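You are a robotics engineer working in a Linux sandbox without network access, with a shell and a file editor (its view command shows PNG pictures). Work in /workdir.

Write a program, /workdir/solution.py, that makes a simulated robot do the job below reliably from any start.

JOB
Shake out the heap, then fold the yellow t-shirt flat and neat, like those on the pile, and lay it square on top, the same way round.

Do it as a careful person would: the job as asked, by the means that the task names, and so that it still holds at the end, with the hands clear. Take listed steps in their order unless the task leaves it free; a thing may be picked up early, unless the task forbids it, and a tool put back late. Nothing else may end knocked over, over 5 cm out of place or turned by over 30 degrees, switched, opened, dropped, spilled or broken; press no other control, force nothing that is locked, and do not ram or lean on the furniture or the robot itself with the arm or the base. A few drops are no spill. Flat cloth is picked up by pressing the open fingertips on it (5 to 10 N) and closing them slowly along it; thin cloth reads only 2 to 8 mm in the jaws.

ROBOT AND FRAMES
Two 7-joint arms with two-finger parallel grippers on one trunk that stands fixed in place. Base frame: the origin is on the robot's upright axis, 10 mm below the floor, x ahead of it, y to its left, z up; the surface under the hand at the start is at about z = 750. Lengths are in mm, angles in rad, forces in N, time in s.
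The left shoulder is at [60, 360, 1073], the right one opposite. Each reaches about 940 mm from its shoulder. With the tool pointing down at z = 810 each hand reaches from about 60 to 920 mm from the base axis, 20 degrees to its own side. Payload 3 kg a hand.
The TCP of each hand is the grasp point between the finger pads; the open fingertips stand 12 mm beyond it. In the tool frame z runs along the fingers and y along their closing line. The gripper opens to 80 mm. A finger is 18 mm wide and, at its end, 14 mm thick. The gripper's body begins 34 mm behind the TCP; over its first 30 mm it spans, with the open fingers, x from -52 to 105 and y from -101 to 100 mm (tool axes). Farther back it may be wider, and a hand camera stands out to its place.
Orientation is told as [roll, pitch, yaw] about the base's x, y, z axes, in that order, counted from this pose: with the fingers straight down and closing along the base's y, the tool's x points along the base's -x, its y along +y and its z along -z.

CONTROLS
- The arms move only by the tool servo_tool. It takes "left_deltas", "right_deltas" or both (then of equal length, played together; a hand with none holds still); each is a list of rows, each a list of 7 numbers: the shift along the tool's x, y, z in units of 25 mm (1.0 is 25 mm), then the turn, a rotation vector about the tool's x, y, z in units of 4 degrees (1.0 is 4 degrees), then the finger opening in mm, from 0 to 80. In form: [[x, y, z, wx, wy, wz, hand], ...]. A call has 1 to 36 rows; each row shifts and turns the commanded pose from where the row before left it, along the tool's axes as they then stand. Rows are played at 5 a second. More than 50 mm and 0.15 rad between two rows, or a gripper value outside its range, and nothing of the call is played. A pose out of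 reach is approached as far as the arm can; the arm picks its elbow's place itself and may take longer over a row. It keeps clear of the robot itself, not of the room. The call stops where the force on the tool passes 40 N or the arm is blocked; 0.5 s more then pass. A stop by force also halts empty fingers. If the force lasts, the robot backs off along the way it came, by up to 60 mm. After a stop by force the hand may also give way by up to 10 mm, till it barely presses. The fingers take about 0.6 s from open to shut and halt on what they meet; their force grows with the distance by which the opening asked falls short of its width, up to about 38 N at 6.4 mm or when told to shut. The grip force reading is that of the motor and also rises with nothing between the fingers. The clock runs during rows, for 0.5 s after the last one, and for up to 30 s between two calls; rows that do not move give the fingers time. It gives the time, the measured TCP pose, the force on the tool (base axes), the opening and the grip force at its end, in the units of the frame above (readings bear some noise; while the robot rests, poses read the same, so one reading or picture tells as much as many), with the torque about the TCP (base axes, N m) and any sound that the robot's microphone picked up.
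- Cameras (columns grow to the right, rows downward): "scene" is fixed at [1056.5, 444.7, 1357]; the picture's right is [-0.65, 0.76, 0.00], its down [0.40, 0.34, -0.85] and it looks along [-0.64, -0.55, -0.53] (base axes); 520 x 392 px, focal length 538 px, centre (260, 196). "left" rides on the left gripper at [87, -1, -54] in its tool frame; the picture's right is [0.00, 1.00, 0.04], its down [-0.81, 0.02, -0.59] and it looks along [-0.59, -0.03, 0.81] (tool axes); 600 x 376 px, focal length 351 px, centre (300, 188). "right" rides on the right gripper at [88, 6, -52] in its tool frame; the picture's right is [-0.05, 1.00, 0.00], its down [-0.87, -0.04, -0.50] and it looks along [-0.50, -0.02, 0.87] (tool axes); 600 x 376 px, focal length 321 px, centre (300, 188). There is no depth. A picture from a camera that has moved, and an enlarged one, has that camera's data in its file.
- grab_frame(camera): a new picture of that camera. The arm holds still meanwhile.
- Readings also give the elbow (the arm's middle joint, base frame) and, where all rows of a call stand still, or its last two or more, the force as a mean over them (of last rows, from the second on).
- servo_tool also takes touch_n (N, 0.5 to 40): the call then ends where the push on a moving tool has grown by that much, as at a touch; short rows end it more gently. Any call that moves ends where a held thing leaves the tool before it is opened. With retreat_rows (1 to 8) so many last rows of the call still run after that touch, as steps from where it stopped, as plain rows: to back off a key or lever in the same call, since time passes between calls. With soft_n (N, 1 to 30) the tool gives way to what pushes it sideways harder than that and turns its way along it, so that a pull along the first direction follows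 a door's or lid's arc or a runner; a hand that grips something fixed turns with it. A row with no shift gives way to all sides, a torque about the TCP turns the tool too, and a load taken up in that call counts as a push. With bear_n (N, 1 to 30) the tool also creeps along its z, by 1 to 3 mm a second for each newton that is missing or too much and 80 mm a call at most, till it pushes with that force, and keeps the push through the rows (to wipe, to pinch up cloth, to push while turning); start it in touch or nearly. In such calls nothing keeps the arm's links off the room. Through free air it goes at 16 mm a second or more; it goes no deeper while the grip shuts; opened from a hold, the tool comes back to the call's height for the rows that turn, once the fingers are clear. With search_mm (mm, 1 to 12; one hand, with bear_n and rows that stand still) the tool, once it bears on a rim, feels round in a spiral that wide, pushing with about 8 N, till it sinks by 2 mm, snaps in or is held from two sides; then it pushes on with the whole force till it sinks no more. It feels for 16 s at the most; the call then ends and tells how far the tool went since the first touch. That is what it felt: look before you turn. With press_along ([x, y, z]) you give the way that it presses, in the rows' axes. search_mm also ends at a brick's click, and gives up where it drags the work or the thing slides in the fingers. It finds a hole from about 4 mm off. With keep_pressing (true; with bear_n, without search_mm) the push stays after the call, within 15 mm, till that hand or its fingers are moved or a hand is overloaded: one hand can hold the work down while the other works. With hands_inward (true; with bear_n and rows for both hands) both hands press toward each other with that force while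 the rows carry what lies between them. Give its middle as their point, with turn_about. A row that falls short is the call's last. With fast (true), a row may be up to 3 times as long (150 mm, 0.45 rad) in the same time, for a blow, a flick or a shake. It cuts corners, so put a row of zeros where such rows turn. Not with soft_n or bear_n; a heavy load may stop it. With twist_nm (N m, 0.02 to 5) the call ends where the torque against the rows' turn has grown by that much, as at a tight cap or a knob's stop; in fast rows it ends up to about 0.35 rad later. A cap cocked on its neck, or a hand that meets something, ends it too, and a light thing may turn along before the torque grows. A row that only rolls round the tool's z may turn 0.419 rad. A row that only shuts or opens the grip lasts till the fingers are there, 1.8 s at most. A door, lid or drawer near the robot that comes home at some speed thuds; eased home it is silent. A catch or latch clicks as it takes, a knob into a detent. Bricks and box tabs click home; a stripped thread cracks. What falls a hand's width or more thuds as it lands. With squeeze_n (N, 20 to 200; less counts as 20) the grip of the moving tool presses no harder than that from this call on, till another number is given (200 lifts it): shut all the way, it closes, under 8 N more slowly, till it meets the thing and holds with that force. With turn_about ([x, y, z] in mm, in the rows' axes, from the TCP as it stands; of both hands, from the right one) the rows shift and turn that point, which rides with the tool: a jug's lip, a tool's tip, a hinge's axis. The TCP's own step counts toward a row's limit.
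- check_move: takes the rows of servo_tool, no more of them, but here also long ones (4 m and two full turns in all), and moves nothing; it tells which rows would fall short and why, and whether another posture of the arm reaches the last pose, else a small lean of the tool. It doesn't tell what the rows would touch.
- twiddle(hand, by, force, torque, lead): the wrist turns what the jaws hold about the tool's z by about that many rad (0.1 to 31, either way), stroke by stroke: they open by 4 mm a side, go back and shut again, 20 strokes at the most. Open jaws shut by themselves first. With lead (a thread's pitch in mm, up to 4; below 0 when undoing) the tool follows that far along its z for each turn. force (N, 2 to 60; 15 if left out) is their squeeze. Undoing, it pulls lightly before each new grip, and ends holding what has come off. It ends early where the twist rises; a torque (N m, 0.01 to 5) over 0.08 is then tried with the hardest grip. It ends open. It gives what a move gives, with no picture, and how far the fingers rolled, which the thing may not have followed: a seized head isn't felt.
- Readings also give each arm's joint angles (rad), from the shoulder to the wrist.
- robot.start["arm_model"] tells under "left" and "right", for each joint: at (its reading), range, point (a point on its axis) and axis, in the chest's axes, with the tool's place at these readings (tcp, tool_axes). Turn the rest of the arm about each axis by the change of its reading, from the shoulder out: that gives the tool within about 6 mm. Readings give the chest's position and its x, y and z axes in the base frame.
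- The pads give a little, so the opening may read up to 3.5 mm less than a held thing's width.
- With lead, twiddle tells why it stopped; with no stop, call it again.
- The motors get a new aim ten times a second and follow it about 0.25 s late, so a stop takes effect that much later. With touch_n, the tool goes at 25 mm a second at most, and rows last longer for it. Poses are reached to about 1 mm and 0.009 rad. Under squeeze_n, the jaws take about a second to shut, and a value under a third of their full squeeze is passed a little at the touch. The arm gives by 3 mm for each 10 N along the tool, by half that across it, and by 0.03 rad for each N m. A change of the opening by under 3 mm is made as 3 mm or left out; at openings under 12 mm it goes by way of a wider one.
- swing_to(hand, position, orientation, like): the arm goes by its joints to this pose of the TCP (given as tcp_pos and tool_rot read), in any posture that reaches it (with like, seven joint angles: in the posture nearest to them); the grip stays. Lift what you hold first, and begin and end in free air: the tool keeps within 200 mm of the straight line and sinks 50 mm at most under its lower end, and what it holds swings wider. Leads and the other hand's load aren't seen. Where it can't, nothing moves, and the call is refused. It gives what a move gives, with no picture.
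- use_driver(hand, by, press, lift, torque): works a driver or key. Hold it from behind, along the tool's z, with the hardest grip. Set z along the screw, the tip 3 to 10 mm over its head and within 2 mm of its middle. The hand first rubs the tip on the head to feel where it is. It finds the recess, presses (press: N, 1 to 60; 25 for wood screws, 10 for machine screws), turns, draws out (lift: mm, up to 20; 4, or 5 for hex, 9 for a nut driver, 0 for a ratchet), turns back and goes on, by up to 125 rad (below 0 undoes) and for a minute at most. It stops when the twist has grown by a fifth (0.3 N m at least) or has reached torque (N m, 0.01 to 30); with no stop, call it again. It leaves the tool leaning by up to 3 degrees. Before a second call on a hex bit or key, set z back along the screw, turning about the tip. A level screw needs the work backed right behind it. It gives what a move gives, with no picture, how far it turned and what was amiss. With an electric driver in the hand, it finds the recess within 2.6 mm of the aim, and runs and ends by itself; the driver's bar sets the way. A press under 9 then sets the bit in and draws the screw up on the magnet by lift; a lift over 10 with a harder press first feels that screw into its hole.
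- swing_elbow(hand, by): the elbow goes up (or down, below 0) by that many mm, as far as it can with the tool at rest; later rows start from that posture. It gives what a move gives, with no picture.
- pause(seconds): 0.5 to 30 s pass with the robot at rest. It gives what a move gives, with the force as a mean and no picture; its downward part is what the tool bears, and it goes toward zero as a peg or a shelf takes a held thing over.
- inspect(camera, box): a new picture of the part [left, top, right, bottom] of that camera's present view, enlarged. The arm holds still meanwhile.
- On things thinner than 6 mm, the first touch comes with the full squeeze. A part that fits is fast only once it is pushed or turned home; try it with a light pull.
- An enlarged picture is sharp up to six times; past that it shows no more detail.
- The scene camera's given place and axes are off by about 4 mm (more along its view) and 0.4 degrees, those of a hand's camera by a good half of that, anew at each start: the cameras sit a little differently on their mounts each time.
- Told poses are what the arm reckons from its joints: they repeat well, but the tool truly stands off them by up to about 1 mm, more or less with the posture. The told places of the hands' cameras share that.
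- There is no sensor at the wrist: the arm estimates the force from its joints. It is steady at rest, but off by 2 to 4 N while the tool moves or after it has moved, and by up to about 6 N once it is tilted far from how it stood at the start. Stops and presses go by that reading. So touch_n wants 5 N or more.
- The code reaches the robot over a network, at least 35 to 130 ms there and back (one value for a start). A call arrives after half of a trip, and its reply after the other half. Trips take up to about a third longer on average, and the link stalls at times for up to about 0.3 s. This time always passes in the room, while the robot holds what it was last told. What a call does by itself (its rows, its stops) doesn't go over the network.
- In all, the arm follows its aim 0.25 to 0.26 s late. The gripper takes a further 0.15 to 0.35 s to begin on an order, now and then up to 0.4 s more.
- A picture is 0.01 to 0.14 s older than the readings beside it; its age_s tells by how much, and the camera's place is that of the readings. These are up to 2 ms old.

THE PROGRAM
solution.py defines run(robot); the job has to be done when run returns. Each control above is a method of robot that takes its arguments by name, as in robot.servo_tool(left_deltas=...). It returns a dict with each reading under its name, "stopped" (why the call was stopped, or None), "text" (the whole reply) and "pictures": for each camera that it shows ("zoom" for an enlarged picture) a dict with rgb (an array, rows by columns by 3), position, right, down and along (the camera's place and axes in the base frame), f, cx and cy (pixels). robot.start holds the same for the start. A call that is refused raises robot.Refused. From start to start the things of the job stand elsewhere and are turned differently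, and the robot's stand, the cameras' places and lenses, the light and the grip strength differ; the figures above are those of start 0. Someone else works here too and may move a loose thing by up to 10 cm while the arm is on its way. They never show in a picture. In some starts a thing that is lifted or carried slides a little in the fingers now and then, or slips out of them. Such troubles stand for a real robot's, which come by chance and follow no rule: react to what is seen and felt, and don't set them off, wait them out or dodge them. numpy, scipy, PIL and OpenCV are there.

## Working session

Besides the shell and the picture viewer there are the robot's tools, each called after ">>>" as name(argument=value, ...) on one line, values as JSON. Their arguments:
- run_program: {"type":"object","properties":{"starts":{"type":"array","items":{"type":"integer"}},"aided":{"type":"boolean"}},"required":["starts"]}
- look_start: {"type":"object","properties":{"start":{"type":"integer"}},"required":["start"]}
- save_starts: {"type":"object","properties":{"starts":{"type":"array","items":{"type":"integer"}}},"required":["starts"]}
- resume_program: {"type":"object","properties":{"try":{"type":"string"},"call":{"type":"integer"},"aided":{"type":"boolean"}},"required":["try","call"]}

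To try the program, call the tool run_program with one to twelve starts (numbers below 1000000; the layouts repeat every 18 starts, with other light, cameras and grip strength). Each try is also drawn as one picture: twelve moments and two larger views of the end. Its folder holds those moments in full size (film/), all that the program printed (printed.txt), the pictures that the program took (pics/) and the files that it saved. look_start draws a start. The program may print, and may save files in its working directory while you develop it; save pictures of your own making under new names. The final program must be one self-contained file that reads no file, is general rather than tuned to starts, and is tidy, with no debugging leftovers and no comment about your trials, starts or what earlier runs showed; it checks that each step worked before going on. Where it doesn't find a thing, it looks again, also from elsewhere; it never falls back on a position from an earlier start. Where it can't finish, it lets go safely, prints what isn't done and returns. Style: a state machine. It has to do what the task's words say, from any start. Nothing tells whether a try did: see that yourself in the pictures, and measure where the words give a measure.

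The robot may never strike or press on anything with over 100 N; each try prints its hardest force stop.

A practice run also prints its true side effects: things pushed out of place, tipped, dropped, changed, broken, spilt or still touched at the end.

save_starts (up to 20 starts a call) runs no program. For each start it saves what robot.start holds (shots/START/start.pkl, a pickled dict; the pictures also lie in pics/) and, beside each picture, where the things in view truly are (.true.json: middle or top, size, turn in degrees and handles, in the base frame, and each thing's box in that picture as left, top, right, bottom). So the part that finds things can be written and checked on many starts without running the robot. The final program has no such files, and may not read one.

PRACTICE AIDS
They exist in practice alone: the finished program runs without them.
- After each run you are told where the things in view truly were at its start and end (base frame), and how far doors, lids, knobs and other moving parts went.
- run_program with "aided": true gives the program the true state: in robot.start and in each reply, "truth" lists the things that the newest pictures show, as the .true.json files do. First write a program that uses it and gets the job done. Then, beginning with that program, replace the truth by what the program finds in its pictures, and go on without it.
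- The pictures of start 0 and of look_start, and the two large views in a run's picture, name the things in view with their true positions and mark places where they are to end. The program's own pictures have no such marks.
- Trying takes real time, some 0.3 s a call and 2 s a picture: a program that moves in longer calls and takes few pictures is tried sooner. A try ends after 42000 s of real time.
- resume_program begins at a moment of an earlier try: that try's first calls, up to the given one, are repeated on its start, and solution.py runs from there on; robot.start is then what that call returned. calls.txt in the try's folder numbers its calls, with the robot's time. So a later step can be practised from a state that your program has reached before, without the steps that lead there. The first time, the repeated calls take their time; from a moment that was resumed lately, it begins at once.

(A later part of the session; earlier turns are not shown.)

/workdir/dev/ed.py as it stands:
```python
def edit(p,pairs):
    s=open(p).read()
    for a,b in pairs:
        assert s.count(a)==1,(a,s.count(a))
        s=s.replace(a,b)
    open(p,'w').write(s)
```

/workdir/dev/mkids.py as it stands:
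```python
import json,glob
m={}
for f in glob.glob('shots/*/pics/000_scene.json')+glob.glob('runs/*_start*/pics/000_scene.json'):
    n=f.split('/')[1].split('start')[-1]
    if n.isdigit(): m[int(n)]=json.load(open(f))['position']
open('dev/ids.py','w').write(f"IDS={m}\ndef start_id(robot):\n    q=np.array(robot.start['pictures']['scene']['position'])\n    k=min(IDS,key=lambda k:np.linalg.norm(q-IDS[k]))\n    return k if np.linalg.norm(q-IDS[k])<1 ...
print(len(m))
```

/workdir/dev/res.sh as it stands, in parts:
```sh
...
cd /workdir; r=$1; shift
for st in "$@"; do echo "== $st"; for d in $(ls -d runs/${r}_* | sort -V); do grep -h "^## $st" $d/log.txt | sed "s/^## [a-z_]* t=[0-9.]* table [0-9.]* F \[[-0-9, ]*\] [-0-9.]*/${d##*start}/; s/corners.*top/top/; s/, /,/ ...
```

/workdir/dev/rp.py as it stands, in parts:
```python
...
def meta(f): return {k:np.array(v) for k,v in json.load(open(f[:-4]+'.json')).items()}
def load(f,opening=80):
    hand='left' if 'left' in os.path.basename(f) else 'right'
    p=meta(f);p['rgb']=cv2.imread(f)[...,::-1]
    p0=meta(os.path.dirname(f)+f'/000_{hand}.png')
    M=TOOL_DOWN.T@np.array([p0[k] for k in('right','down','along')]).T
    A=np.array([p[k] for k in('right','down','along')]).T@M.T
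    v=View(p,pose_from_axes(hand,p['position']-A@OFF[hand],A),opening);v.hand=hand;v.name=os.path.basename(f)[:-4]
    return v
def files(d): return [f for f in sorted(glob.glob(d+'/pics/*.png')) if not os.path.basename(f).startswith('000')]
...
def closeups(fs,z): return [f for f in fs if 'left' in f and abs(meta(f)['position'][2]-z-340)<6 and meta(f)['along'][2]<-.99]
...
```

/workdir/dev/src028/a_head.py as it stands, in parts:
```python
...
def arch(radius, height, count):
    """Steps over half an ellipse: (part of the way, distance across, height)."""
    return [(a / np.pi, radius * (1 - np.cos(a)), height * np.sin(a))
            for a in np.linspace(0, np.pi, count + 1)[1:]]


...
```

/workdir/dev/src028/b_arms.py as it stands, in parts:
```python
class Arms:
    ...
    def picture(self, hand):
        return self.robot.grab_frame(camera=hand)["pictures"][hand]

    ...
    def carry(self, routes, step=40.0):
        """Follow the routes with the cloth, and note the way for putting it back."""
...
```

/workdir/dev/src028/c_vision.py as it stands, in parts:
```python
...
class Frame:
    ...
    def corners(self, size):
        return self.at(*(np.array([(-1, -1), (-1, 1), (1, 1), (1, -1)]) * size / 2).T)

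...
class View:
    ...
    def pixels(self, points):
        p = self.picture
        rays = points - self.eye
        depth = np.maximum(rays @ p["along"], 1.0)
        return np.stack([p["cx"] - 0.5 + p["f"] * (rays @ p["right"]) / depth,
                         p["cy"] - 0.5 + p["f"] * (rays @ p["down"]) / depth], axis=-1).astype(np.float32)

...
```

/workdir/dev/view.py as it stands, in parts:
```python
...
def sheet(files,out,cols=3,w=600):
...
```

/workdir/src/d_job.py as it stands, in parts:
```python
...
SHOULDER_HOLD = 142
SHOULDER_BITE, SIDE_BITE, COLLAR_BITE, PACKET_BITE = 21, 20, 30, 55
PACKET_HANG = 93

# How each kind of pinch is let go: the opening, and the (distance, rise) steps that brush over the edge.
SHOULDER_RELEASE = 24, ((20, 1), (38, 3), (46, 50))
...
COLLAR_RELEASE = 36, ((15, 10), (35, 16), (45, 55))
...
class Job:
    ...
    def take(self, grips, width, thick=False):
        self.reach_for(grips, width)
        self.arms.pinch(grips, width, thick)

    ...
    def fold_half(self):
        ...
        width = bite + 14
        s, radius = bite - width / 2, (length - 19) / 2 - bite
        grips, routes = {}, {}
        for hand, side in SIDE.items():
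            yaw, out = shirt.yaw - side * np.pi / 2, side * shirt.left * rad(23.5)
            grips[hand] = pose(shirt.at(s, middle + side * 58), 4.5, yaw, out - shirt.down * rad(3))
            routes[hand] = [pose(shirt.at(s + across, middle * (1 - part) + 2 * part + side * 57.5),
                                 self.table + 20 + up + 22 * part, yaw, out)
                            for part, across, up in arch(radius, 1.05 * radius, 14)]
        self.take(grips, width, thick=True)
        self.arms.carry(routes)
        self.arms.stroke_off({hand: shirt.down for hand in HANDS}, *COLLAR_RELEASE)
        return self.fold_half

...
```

View /workdir/pics/sheet.png

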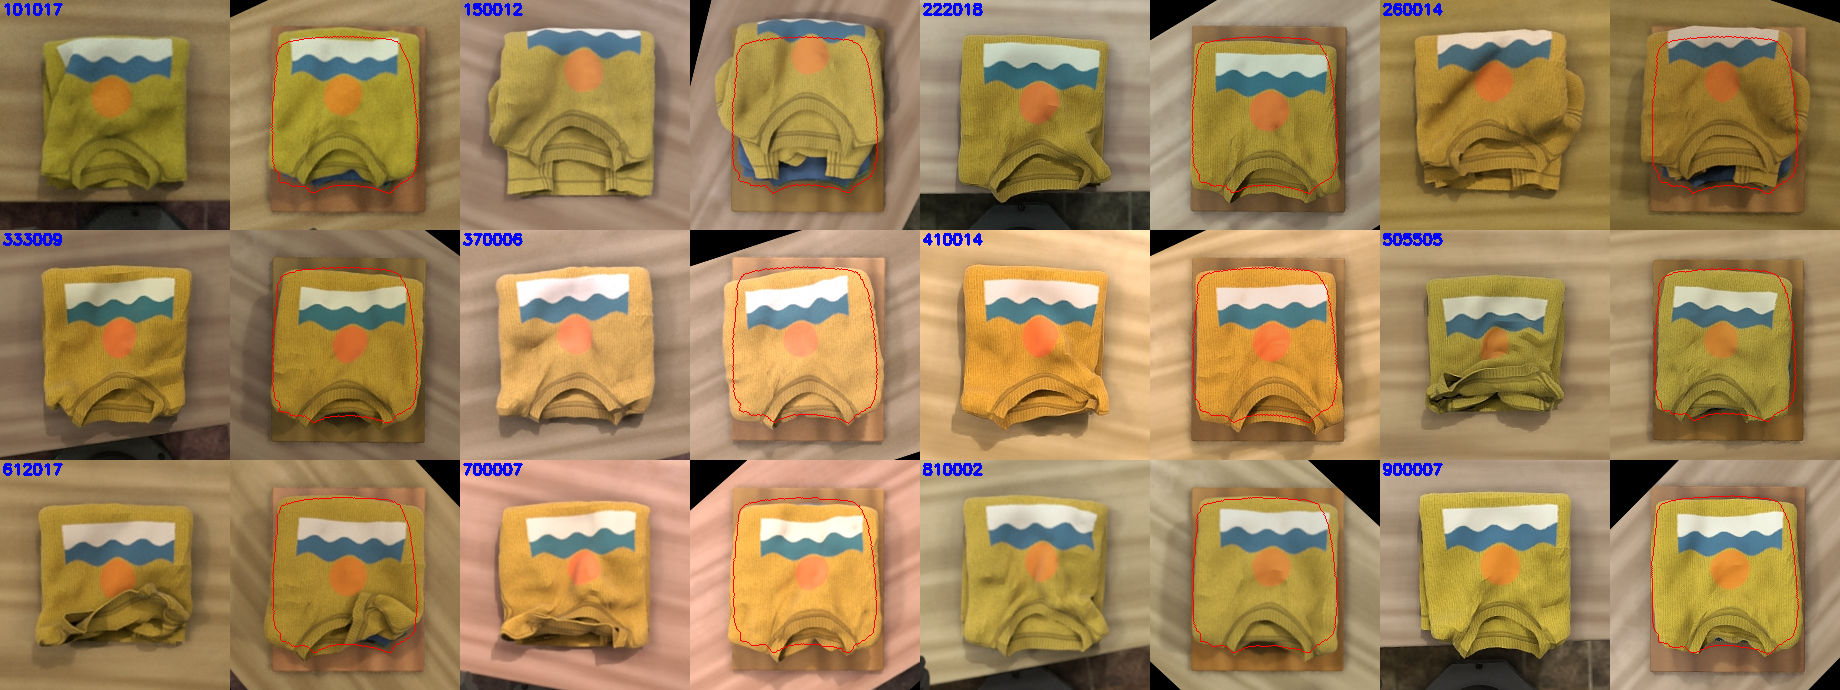

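```bash
cd /workdir && for r in 023 027; do for d in $(ls -d runs/${r}_* | sort -V); do echo "${d##*/} $(grep -h 'fold_half/take/pinch' $d/log.txt | tail -1 | grep -o ' o[0-9.]*' | tr -d '\n') |$(grep -h 'fold_half/carry' $d/log.txt | tail -1| grep -o ' o[0-9.]*' | tr -d '\n') $(grep -h '^## packet' $d/log.txt | head -1 | sed 's/.*| neck/neck/; s/corners.*top/top/; s/ open.*//; s/own \[\[[^]]*\], \[[^]]*\],/cuffs/; s/, /,/g')"; done; done; python3 - <<'E'
import sys;sys.path.insert(0,'dev')
from rp import *
ims=[]
for n in (150012,260014,612017,370006,505505,900007):
    d=f'runs/028_start{n}'
    fs=files(d);z=meta(fs[2])['position'][2]-450
    pk=[f for f in closeups(fs,z) if meta(f)['position'][1]<200]
    sv=[f for f in fs[:fs.index(pk[0])] if 'right' in f and abs(meta(f)['position'][2]-z-450)<8]
    for f in sv[-2:]:
        v=load(f);g=np.arange(840,380,-1.);h=np.arange(135,-135,-1.)
        P=np.dstack([*np.meshgrid(g,h,indexing='ij'),np.full((len(g),len(h)),z+8)])
        im=cv2.remap(np.ascontiguousarray(v.picture['rgb'][...,::-1]),v.pixels(P),None,1);cv2.putText(im,str(n),(4,20),0,.7,(255,0,0),2);ims.append(im)
sheet(ims,'pics/sheet.png',6,240)
E
```

```text
023_start1  o4.2 o3.8 | o3.8 o3.6 neck [-83,-14,11] cuffs [-34,-24,19],[-5,-2,4]] top 39
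023_start2  o2.9 o3.8 | o2.9 o1.9 neck [-69,-3,21] cuffs [-27,-19,7],[64,-30,12]] top 55
023_start3  o3.2 o2.9 | o3.2 o2.5 neck [-82,4,1] cuffs [-4,-28,13],[-15,22,11]] top 35
023_start4  o4.6 o8.4 | o4.6 o4.6 neck [-74,-15,16] cuffs [-33,-24,8],[-2,-68,11]] top 44
023_start6  o3.4 o4.3 | o3.4 o3.8 neck [-77,2,26] cuffs [-11,-39,16],[-25,37,13]] top 48
023_start7  o4.4 o4.2 | o3.9 o4.2 neck [-75,-8,8] cuffs [-13,-19,15],[-22,-13,7]] top 37
023_start8  o3.7 o3.3 | o3.3 o3.3 neck [-72,12,7] cuffs [-6,-36,22],[30,-48,10]] top 40
023_start9  o4.2 o4.2 | o3.8 o4.0 neck [-42,-14,42] cuffs [-45,-19,10],[-40,15,7]] top 54
023_start10  o3.8 o2.6 | o3.7 o2.4 neck [-71,-9,12] cuffs [-7,-30,12],[54,-12,11]] top 38
023_start11  o3.8 o3.8 | o3.2 o3.0 neck [-73,-4,27] cuffs [-23,-32,15],[-18,34,9]] top 41
023_start17  o4.8 o3.3 | o4.2 o2.9 neck [-73,0,33] cuffs [-38,-31,15],[17,-29,8]] top 56
023_start101  o4.7 o2.5 | o4.3 o2.5 neck [-30,13,30] cuffs [-17,-1,5],[-16,-16,5]] top 49
027_start0  o4.0 o2.4 | o3.8 o2.3 neck [-43,7,47] cuffs [-51,-24,17],[-37,12,6]] top 64
027_start2  o3.7 o2.7 | o3.5 o2.6 neck [-62,-3,37] cuffs [-40,5,5],[-11,-23,7]] top 49
027_start4  o3.5 o4.3 | o3.5 o4.1 neck [-81,-13,1] cuffs [-15,-24,13],[-24,32,10]] top 31
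027_start7  o4.5 o3.9 | o4.4 o3.7 neck [-79,-8,-11] cuffs [-24,-35,14],[-30,31,11]] top 32
027_start8  o3.7 o3.3 | o3.7 o3.3 neck [-78,3,3] cuffs [-25,-27,18],[-15,-2,5]] top 36
027_start10  o3.8 o3.2 | o3.8 o3.0 neck [-39,-9,46] cuffs [-31,-32,14],[-41,9,4]] top 58
027_start16  o4.6 o4.1 | o3.9 o3.2 neck [-80,9,9] cuffs [-17,-33,16],[-4,13,8]] top 44
027_start17  o3.7 o3.7 | o3.5 o3.5 neck [-77,4,1] cuffs [-27,-26,14],[-18,27,8]] top 36
027_start3600  o4.9 o4.3 | o3.8 o3.6 neck [-80,0,12] cuffs [-5,-14,24],[-33,7,3]] top 35
027_start58804  o3.3 o3.5 | o3.0 o3.4 neck [-72,-24,8] cuffs [-13,-20,24],[-30,-1,5]] top 38
027_start66621  o3.6 o2.4 | o3.6 o2.4 neck [-78,2,9] cuffs [-25,17,5],[22,-14,5]] top 41
027_start81112  o3.6 o2.6 | o3.4 o2.4 neck [-83,-5,5] cuffs [-20,-15,4],[5,-21,6]] top 37
```

View /workdir/pics/sheet.png

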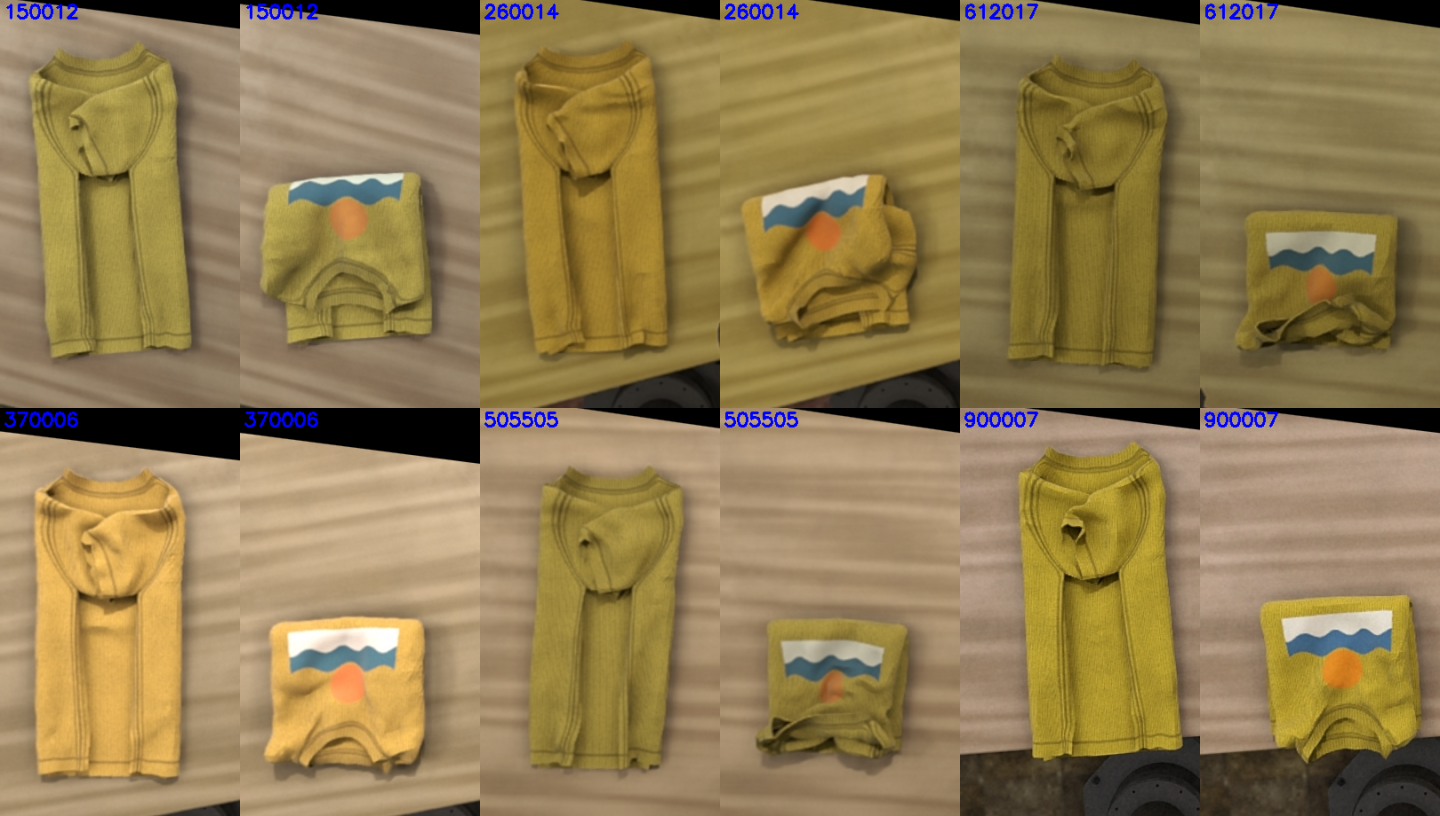

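```bash
cd /workdir && for r in 008 009 010 011 012 013 014 015 016 017 018 019 020 021 022; do d=$(ls -d runs/${r}_* | head -1); echo "$r $(grep -hoE 'half_(bite|end|open|lean|t|step)=[-0-9.]+|half_path=\(\([-0-9, ()]*\)\)' $d/solution.py | tr -d ' ' | awk '!s[$0]++' | sed 's/half_//' | tr '\n' ' ')"; done
```

```text
008 
009 
010 bite=24 end=38 
011 bite=26 end=46 end=50 
012 bite=30 end=42 open=50 path=((4,15),(10,55)) open=36 path=((15,10),(35,16),(45,55))) open=70 path=((0,20),(0,55)) end=46 
013 bite=30 end=42 open=36 path=((15,10),(35,16),(45,55)) 
014 bite=30 end=42 open=36 path=((15,10),(35,16),(45,55)) 
015 bite=30 end=42 open=36 path=((15,10),(35,16),(45,55)) 
016 bite=30 end=42 open=36 path=((15,10),(35,16),(45,55)) 
017 bite=30 end=42 open=36 path=((15,10),(35,16),(45,55)) 
018 bite=30 end=42 open=36 path=((15,10),(35,16),(45,55)) 
019 bite=30 end=42 open=36 path=((15,10),(35,16),(45,55)) 
020 bite=30 end=42 open=36 path=((15,10),(35,16),(45,55)) 
021 bite=30 end=42 open=36 path=((15,10),(35,16),(45,55)) 
022 bite=30 end=42 open=36 path=((15,10),(35,16),(45,55)) 
```

```bash
cd /workdir && python3 dev/mkids.py; python3 - <<'E'
import sys;sys.path.insert(0,'dev')
from ed import edit
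edit('src/d_job.py',[('arch(radius, 1.05 * radius, 14)','arch(radius, 1.05 * radius, COUNT)'),
('''        self.take(grips, width, thick=True)
        self.arms.carry(routes)
''','''        self.take(grips, width, thick=True)
        self.arms.carry(routes, STEP)
'''),
('PACKET_HANG = 93\n','PACKET_HANG = 93\nCOUNT, STEP = 14, 40.0\n'),('21, 20, 30, 55','21, 20, 38, 55')])
E
cat > dev/var.py <<'E'
F=dict(COUNT=6,STEP=85.0);L=dict(COLLAR_RELEASE=(36,((15,0),(42,0),(52,45))))
VARIANTS={"all":dict(),150012:{},2:L,81112:F,260014:{**F,**L},66621:{},370006:F, 612017:L,505505:{**F,**L},700007:F,10:L,0:{**F,**L},101:{}}
E
dev/build.sh; python3 dev/mock2.py 0 2>&1 | tail -2 | cut -c1-150
```

```text
63
1116 solution.py
## check t=161.9 table 750.0 F [626, 383] 283.4 rect [0, 0] 0.2 size [170, 156] over 0 
wall 4
```

>>> run_program(starts=[150012,2,81112,260014,66621,370006,612017,505505,700007,10,0,101], aided=true)

```text
start 150012: the program ran to its end; ended at 184 s after 117 calls; force stops 0; side effects: none; picture: runs/029_start150012/film.png
truly, at the start (base frame, mm): yellow t-shirt middle [601.0, 2.0, 752.0], its own corners (two of the hem, then the upper outer ends) [[742.0, -176.0, 752.0], [812.0, 84.0, 754.0], [571.0, 226.0, 753.0], [462.0, -177.0, 753.0]], the middle of its top edge [446.0, 44.0, 752.0], 100% lying open; folded blue t-shirt middle [628.0, 384.0, 787.0]; folded green t-shirt middle [621.0, 388.0, 767.0]; linen board middle [622.0, 388.0, 754.0], turned 13.0 degrees
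truly, at the end (base frame, mm): yellow t-shirt middle [631.0, 377.0, 798.0], its own corners (two of the hem, then the upper outer ends) [[582.0, 446.0, 800.0], [650.0, 460.0, 796.0], [589.0, 387.0, 800.0], [659.0, 409.0, 792.0]], the middle of its top edge [608.0, 453.0, 796.0], 28% lying open; folded blue t-shirt middle [629.0, 384.0, 779.0]; folded green t-shirt middle [621.0, 388.0, 765.0]; linen board middle [622.0, 388.0, 754.0], turned 13.0 degrees
wall 2205

start 2: the program ran to its end; ended at 212 s after 129 calls; force stops 0; side effects: none; picture: runs/029_start2/film.png
truly, at the start (base frame, mm): yellow t-shirt middle [678.0, 6.0, 750.0], its own corners (two of the hem, then the upper outer ends) [[892.0, -68.0, 750.0], [811.0, 189.0, 752.0], [531.0, 179.0, 751.0], [657.0, -219.0, 751.0]], the middle of its top edge [524.0, -42.0, 749.0], 100% lying open; folded blue t-shirt middle [619.0, 399.0, 784.0]; folded green t-shirt middle [619.0, 390.0, 765.0]; linen board middle [619.0, 391.0, 752.0], turned 132.0 degrees
truly, at the end (base frame, mm): yellow t-shirt middle [621.0, 403.0, 797.0], its own corners (two of the hem, then the upper outer ends) [[590.0, 332.0, 796.0], [542.0, 392.0, 795.0], [607.0, 359.0, 799.0], [598.0, 401.0, 787.0]], the middle of its top edge [557.0, 343.0, 794.0], 31% lying open; folded blue t-shirt middle [619.0, 400.0, 778.0]; folded green t-shirt middle [619.0, 391.0, 763.0]; linen board middle [619.0, 391.0, 752.0], turned 132.0 degrees
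TROUBLE fold_right the left hand fell short by 22 mm
wall 2417

start 81112: the program ran to its end; ended at 193 s after 117 calls; force stops 0; side effects: none; picture: runs/029_start81112/film.png
truly, at the start (base frame, mm): yellow t-shirt middle [632.0, 7.0, 739.0], its own corners (two of the hem, then the upper outer ends) [[850.0, -56.0, 739.0], [756.0, 196.0, 741.0], [477.0, 172.0, 740.0], [622.0, -220.0, 740.0]], the middle of its top edge [481.0, -49.0, 738.0], 100% lying open; folded blue t-shirt middle [488.0, 354.0, 773.0]; folded green t-shirt middle [485.0, 346.0, 754.0]; linen board middle [485.0, 347.0, 741.0], turned 108.0 degrees; roller bracket middle [504.0, 265.0, 609.0], turned 69.0 degrees
truly, at the end (base frame, mm): yellow t-shirt middle [494.0, 355.0, 789.0], its own corners (two of the hem, then the upper outer ends) [[437.0, 319.0, 788.0], [417.0, 366.0, 788.0], [491.0, 332.0, 791.0], [468.0, 300.0, 787.0]], the middle of its top edge [413.0, 325.0, 784.0], 29% lying open; folded blue t-shirt middle [489.0, 354.0, 769.0]; folded green t-shirt middle [485.0, 346.0, 753.0]; linen board middle [485.0, 347.0, 741.0], turned 108.0 degrees; roller bracket middle [504.0, 265.0, 609.0], turned 69.0 degrees
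wall 2299

start 260014: the program ran to its end; ended at 179 s after 117 calls; force stops 0; side effects: none; picture: runs/029_start260014/film.png
truly, at the start (base frame, mm): yellow t-shirt middle [632.0, 6.0, 739.0], its own corners (two of the hem, then the upper outer ends) [[850.0, -57.0, 739.0], [756.0, 196.0, 741.0], [477.0, 172.0, 740.0], [622.0, -220.0, 740.0]], the middle of its top edge [481.0, -49.0, 738.0], 100% lying open; folded blue t-shirt middle [488.0, 354.0, 773.0]; folded green t-shirt middle [485.0, 346.0, 754.0]; linen board middle [485.0, 347.0, 741.0], turned 108.0 degrees
truly, at the end (base frame, mm): yellow t-shirt middle [491.0, 351.0, 788.0], its own corners (two of the hem, then the upper outer ends) [[427.0, 310.0, 789.0], [414.0, 378.0, 782.0], [476.0, 300.0, 793.0], [460.0, 381.0, 782.0]], the middle of its top edge [410.0, 323.0, 785.0], 29% lying open; folded green t-shirt middle [485.0, 346.0, 753.0]; linen board middle [485.0, 347.0, 741.0], turned 108.0 degrees
wall 2187

start 66621: the program ran to its end; ended at 197 s after 117 calls; force stops 0; side effects: none; picture: runs/029_start66621/film.png
truly, at the start (base frame, mm): yellow t-shirt middle [556.0, 27.0, 734.0], its own corners (two of the hem, then the upper outer ends) [[769.0, -51.0, 734.0], [692.0, 208.0, 736.0], [413.0, 203.0, 735.0], [531.0, -198.0, 735.0]], the middle of its top edge [402.0, -19.0, 733.0], 100% lying open; folded blue t-shirt middle [505.0, 402.0, 768.0]; folded green t-shirt middle [504.0, 394.0, 749.0]; linen board middle [503.0, 395.0, 736.0], turned 119.0 degrees
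truly, at the end (base frame, mm): yellow t-shirt middle [507.0, 400.0, 783.0], its own corners (two of the hem, then the upper outer ends) [[466.0, 344.0, 777.0], [438.0, 403.0, 778.0], [488.0, 363.0, 796.0], [490.0, 366.0, 777.0]], the middle of its top edge [449.0, 366.0, 772.0], 29% lying open; folded blue t-shirt middle [505.0, 402.0, 764.0]; folded green t-shirt middle [504.0, 394.0, 748.0]; linen board middle [503.0, 395.0, 736.0], turned 119.0 degrees
wall 2692

start 370006: the program ran to its end; ended at 183 s after 117 calls; force stops 0; side effects: none; picture: runs/029_start370006/film.png
truly, at the start (base frame, mm): yellow t-shirt middle [564.0, 2.0, 740.0], its own corners (two of the hem, then the upper outer ends) [[765.0, -102.0, 740.0], [722.0, 164.0, 742.0], [444.0, 194.0, 741.0], [511.0, -219.0, 741.0]], the middle of its top edge [405.0, -24.0, 739.0], 100% lying open; folded blue t-shirt middle [530.0, 425.0, 774.0]; folded green t-shirt middle [522.0, 421.0, 755.0]; linen board middle [523.0, 421.0, 742.0], turned 72.0 degrees
truly, at the end (base frame, mm): yellow t-shirt middle [531.0, 426.0, 789.0], its own corners (two of the hem, then the upper outer ends) [[461.0, 424.0, 789.0], [487.0, 483.0, 785.0], [483.0, 419.0, 798.0], [502.0, 464.0, 790.0]], the middle of its top edge [470.0, 448.0, 781.0], 28% lying open; folded blue t-shirt middle [530.0, 425.0, 769.0]; folded green t-shirt middle [522.0, 421.0, 754.0]; linen board middle [523.0, 421.0, 742.0], turned 72.0 degrees
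wall 2160

start 612017: the program ran to its end; ended at 187 s after 118 calls; force stops 0; side effects: none; picture: runs/029_start612017/film.png
truly, at the start (base frame, mm): yellow t-shirt middle [485.0, 33.0, 741.0], its own corners (two of the hem, then the upper outer ends) [[665.0, -104.0, 741.0], [669.0, 165.0, 743.0], [400.0, 244.0, 742.0], [394.0, -174.0, 742.0]], the middle of its top edge [324.0, 36.0, 740.0], 100% lying open; folded blue t-shirt middle [500.0, 427.0, 775.0]; folded green t-shirt middle [501.0, 418.0, 756.0]; linen board middle [500.0, 419.0, 743.0], turned 136.0 degrees
truly, at the end (base frame, mm): yellow t-shirt middle [505.0, 433.0, 789.0], its own corners (two of the hem, then the upper outer ends) [[473.0, 363.0, 788.0], [438.0, 402.0, 793.0], [493.0, 375.0, 797.0], [475.0, 400.0, 790.0]], the middle of its top edge [506.0, 474.0, 802.0], 24% lying open; folded blue t-shirt middle [500.0, 427.0, 769.0]; folded green t-shirt middle [501.0, 419.0, 754.0]; linen board middle [500.0, 419.0, 743.0], turned 136.0 degrees
wall 2321

start 505505: the program ran to its end; ended at 196 s after 125 calls; force stops 0; side effects: none; picture: runs/029_start505505/film.png
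truly, at the start (base frame, mm): yellow t-shirt middle [512.0, -13.0, 745.0], its own corners (two of the hem, then the upper outer ends) [[683.0, -162.0, 745.0], [704.0, 107.0, 748.0], [441.0, 202.0, 746.0], [408.0, -215.0, 746.0]], the middle of its top edge [352.0, 0.0, 745.0], 100% lying open; folded blue t-shirt middle [501.0, 416.0, 780.0]; folded green t-shirt middle [494.0, 411.0, 761.0]; linen board middle [495.0, 412.0, 747.0], turned 80.0 degrees
truly, at the end (base frame, mm): yellow t-shirt middle [504.0, 411.0, 791.0], its own corners (two of the hem, then the upper outer ends) [[440.0, 405.0, 793.0], [452.0, 468.0, 786.0], [485.0, 383.0, 795.0], [457.0, 389.0, 790.0]], the middle of its top edge [432.0, 430.0, 786.0], 27% lying open; folded blue t-shirt middle [501.0, 416.0, 773.0]; folded green t-shirt middle [494.0, 411.0, 759.0]; linen board middle [495.0, 412.0, 747.0], turned 80.0 degrees
wall 2274

start 700007: the program ran to its end; ended at 183 s after 116 calls; force stops 0; side effects: none; picture: runs/029_start700007/film.png
truly, at the start (base frame, mm): yellow t-shirt middle [619.0, 15.0, 749.0], its own corners (two of the hem, then the upper outer ends) [[783.0, -142.0, 749.0], [817.0, 125.0, 751.0], [559.0, 234.0, 750.0], [506.0, -181.0, 750.0]], the middle of its top edge [460.0, 36.0, 749.0], 100% lying open; folded blue t-shirt middle [664.0, 372.0, 784.0]; folded green t-shirt middle [656.0, 371.0, 764.0]; linen board middle [656.0, 372.0, 751.0], turned 48.0 degrees
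truly, at the end (base frame, mm): yellow t-shirt middle [668.0, 366.0, 796.0], its own corners (two of the hem, then the upper outer ends) [[600.0, 392.0, 795.0], [642.0, 437.0, 796.0], [636.0, 353.0, 805.0], [609.0, 346.0, 799.0]], the middle of its top edge [617.0, 409.0, 790.0], 27% lying open; folded blue t-shirt middle [665.0, 372.0, 778.0]; folded green t-shirt middle [656.0, 371.0, 763.0]; linen board middle [656.0, 372.0, 751.0], turned 48.0 degrees
wall 2147

start 10: the program ran to its end; ended at 203 s after 124 calls; force stops 0; side effects: none; picture: runs/029_start10/film.png
truly, at the start (base frame, mm): yellow t-shirt middle [596.0, 22.0, 738.0], its own corners (two of the hem, then the upper outer ends) [[774.0, -118.0, 737.0], [782.0, 151.0, 740.0], [515.0, 234.0, 738.0], [502.0, -184.0, 739.0]], the middle of its top edge [435.0, 27.0, 737.0], 100% lying open; folded blue t-shirt middle [632.0, 469.0, 772.0]; folded green t-shirt middle [625.0, 465.0, 753.0]; linen board middle [625.0, 466.0, 739.0], turned 64.0 degrees
truly, at the end (base frame, mm): yellow t-shirt middle [633.0, 467.0, 783.0], its own corners (two of the hem, then the upper outer ends) [[562.0, 483.0, 785.0], [600.0, 524.0, 781.0], [597.0, 467.0, 792.0], [593.0, 482.0, 784.0]], the middle of its top edge [565.0, 506.0, 779.0], 28% lying open; folded blue t-shirt middle [633.0, 469.0, 765.0]; folded green t-shirt middle [625.0, 465.0, 751.0]; linen board middle [625.0, 466.0, 739.0], turned 64.0 degrees
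wall 2411

start 0: the program ran to its end; ended at 178 s after 117 calls; force stops 0; side effects: none; picture: runs/029_start0/film.png
truly, at the start (base frame, mm): yellow t-shirt middle [601.0, 2.0, 752.0], its own corners (two of the hem, then the upper outer ends) [[742.0, -176.0, 752.0], [812.0, 84.0, 754.0], [571.0, 226.0, 753.0], [462.0, -177.0, 753.0]], the middle of its top edge [446.0, 44.0, 752.0], 100% lying open; folded blue t-shirt middle [628.0, 384.0, 787.0]; folded green t-shirt middle [621.0, 388.0, 767.0]; linen board middle [622.0, 388.0, 754.0], turned 13.0 degrees
truly, at the end (base frame, mm): yellow t-shirt middle [628.0, 380.0, 801.0], its own corners (two of the hem, then the upper outer ends) [[595.0, 444.0, 805.0], [650.0, 448.0, 797.0], [587.0, 417.0, 807.0], [648.0, 411.0, 797.0]], the middle of its top edge [616.0, 451.0, 794.0], 29% lying open; folded blue t-shirt middle [629.0, 384.0, 782.0]; folded green t-shirt middle [621.0, 388.0, 766.0]; linen board middle [622.0, 388.0, 754.0], turned 13.0 degrees
wall 2124

start 101: the program ran to its end; ended at 204 s after 124 calls; force stops 0; side effects: none; picture: runs/029_start101/film.png
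truly, at the start (base frame, mm): yellow t-shirt middle [512.0, -13.0, 745.0], its own corners (two of the hem, then the upper outer ends) [[683.0, -161.0, 745.0], [704.0, 107.0, 748.0], [441.0, 202.0, 746.0], [408.0, -214.0, 746.0]], the middle of its top edge [352.0, 0.0, 745.0], 100% lying open; folded blue t-shirt middle [501.0, 416.0, 780.0]; folded green t-shirt middle [494.0, 411.0, 761.0]; linen board middle [495.0, 412.0, 747.0], turned 80.0 degrees
truly, at the end (base frame, mm): yellow t-shirt middle [504.0, 414.0, 794.0], its own corners (two of the hem, then the upper outer ends) [[437.0, 407.0, 789.0], [465.0, 475.0, 786.0], [479.0, 399.0, 795.0], [466.0, 452.0, 797.0]], the middle of its top edge [445.0, 428.0, 786.0], 28% lying open; folded blue t-shirt middle [501.0, 416.0, 775.0]; folded green t-shirt middle [494.0, 411.0, 759.0]; linen board middle [495.0, 412.0, 747.0], turned 80.0 degrees
wall 2311
```

```bash
cd /workdir && cat > dev/half.sh <<'E'
for r in "$@"; do for d in $(ls -d runs/${r}_* | sort -V); do echo "${d##*start} $(grep -h 'fold_half/take/pinch' $d/log.txt | tail -1 | grep -o ' o[0-9.]*' | tr -d '\no') |$(grep -h 'fold_half/carry' $d/log.txt | tail -1| grep -o ' o[0-9][0-9.]*' | tr -d '\no') $(grep -h '^## packet' $d/log.txt | head -1 | sed 's/.*| neck/neck/; s/corners.*top/top/; s/ open.*//; s/, /,/g; s/\],\[/ /g; s/[][]//g') end $(grep -h '^## check' $d/log.txt | grep -o 'top [0-9]*' | cut -c5-) $(grep -c 'hem True' $d/log.txt)"; done; done
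E
bash dev/half.sh 029; python3 dev/fin.py 029 | cut -c1-8,22-
```

```text
0  5.0 4.0 | 4.9 3.7 neck -78,6,3 own -62,-17,14 -60,34,9 -34,-30,15 -22,25,8 top 35 end 71 0
2  4.2 3.7 | 4.2 3.5 neck -77,-2,9 own -58,-31,13 -54,40,9 -28,-21,13 -12,18,4 top 37 end 67 0
10  8.2 7.4 | 4.3 3.5 neck -64,3,37 own -68,-29,10 -59,26,14 -25,-23,24 -46,-19,4 top 51 end 66 0
101  4.7 3.4 | 4.3 3.4 neck -79,5,4 own -66,-18,10 -52,36,9 -13,-17,13 -41,29,13 top 35 end 68 0
66621  4.1 4.1 | 4.1 4.1 neck -76,-10,2 own -59,-31,12 -54,35,10 -26,-24,26 -36,-14,4 top 38 end 70 0
81112  4.3 4.3 | 4.3 4.1 neck -28,-9,41 own -71,-38,14 -70,32,12 -8,-14,23 -50,-43,14 top 59 end 72 0
150012  3.8 4.0 | 3.8 3.8 neck -73,-3,20 own -71,-31,15 -67,35,17 -13,-34,17 -29,34,9 top 51 end 66 0
260014  4.6 3.6 | 4.6 3.6 neck -38,-7,44 own -71,-25,13 -64,40,14 -24,-40,19 -22,37,9 top 53 end 70 0
370006  4.4 3.9 | 4.4 3.9 neck -75,2,2 own -65,-26,11 -58,38,9 -37,-23,15 -38,27,10 top 36 end 69 0
505505  5.2 4.0 | 5.1 3.8 neck -75,-1,9 own -57,-21,11 -54,39,9 -3,-26,21 -37,-27,9 top 37 end 66 0
612017  5.2 5.0 | 5.0 4.9 neck -82,1,25 own -58,-26,17 -56,30,9 -38,-26,25 -39,3,5 top 50 end 82 0
700007  4.2 3.9 | 4.2 3.6 neck -73,-9,8 own -63,-26,11 -60,34,15 -10,-25,23 -26,-51,16 top 41 end 69 0
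      0 packet 169x157 o4 final 167x157 o5 collar -0 fold -3 side -1 ang -3.0 off 7
      2 packet 172x171 o8 final 176x170 o5 collar -6 fold -3 side +2 ang -2.4 off 10
     10 packet 154x151 o2 final 156x147 o4 collar +3 fold -7 side +1 ang -5.6 off 15
    101 packet 161x158 o5 final 163x153 o3 collar +4 fold -3 side +1 ang -2.7 off 8
  66621 packet 171x160 o2 final 167x156 o2 collar -2 fold -5 side +1 ang -1.3 off 7
  81112 packet 158x160 o2 final 168x154 o5 collar +1 fold -3 side +1 ang +3.1 off 8
 150012 packet 157x156 o2 final 160x153 o6 collar +5 fold -5 side +2 ang +0.1 off 5
 260014 packet 153x160 o3 final 171x156 o5 collar -6 fold -7 side -5 ang -1.3 off 9
 370006 packet 163x165 o4 final 162x164 o3 collar +1 fold -7 side +1 ang -2.2 off 11
 505505 packet 163x151 o9 final 160x149 o8 collar +5 fold -2 side -4 ang -0.7 off 8
 612017 packet 167x160 o4 final 140x153 o4 collar +21 fold -9 side +2 ang -1.9 off 23
 700007 packet 163x151 o5 final 157x149 o5 collar +9 fold -2 side +1 ang +1.0 off 10
mean [ 2-1.4] sd [6.9 2.3 2.1 2.1]
```

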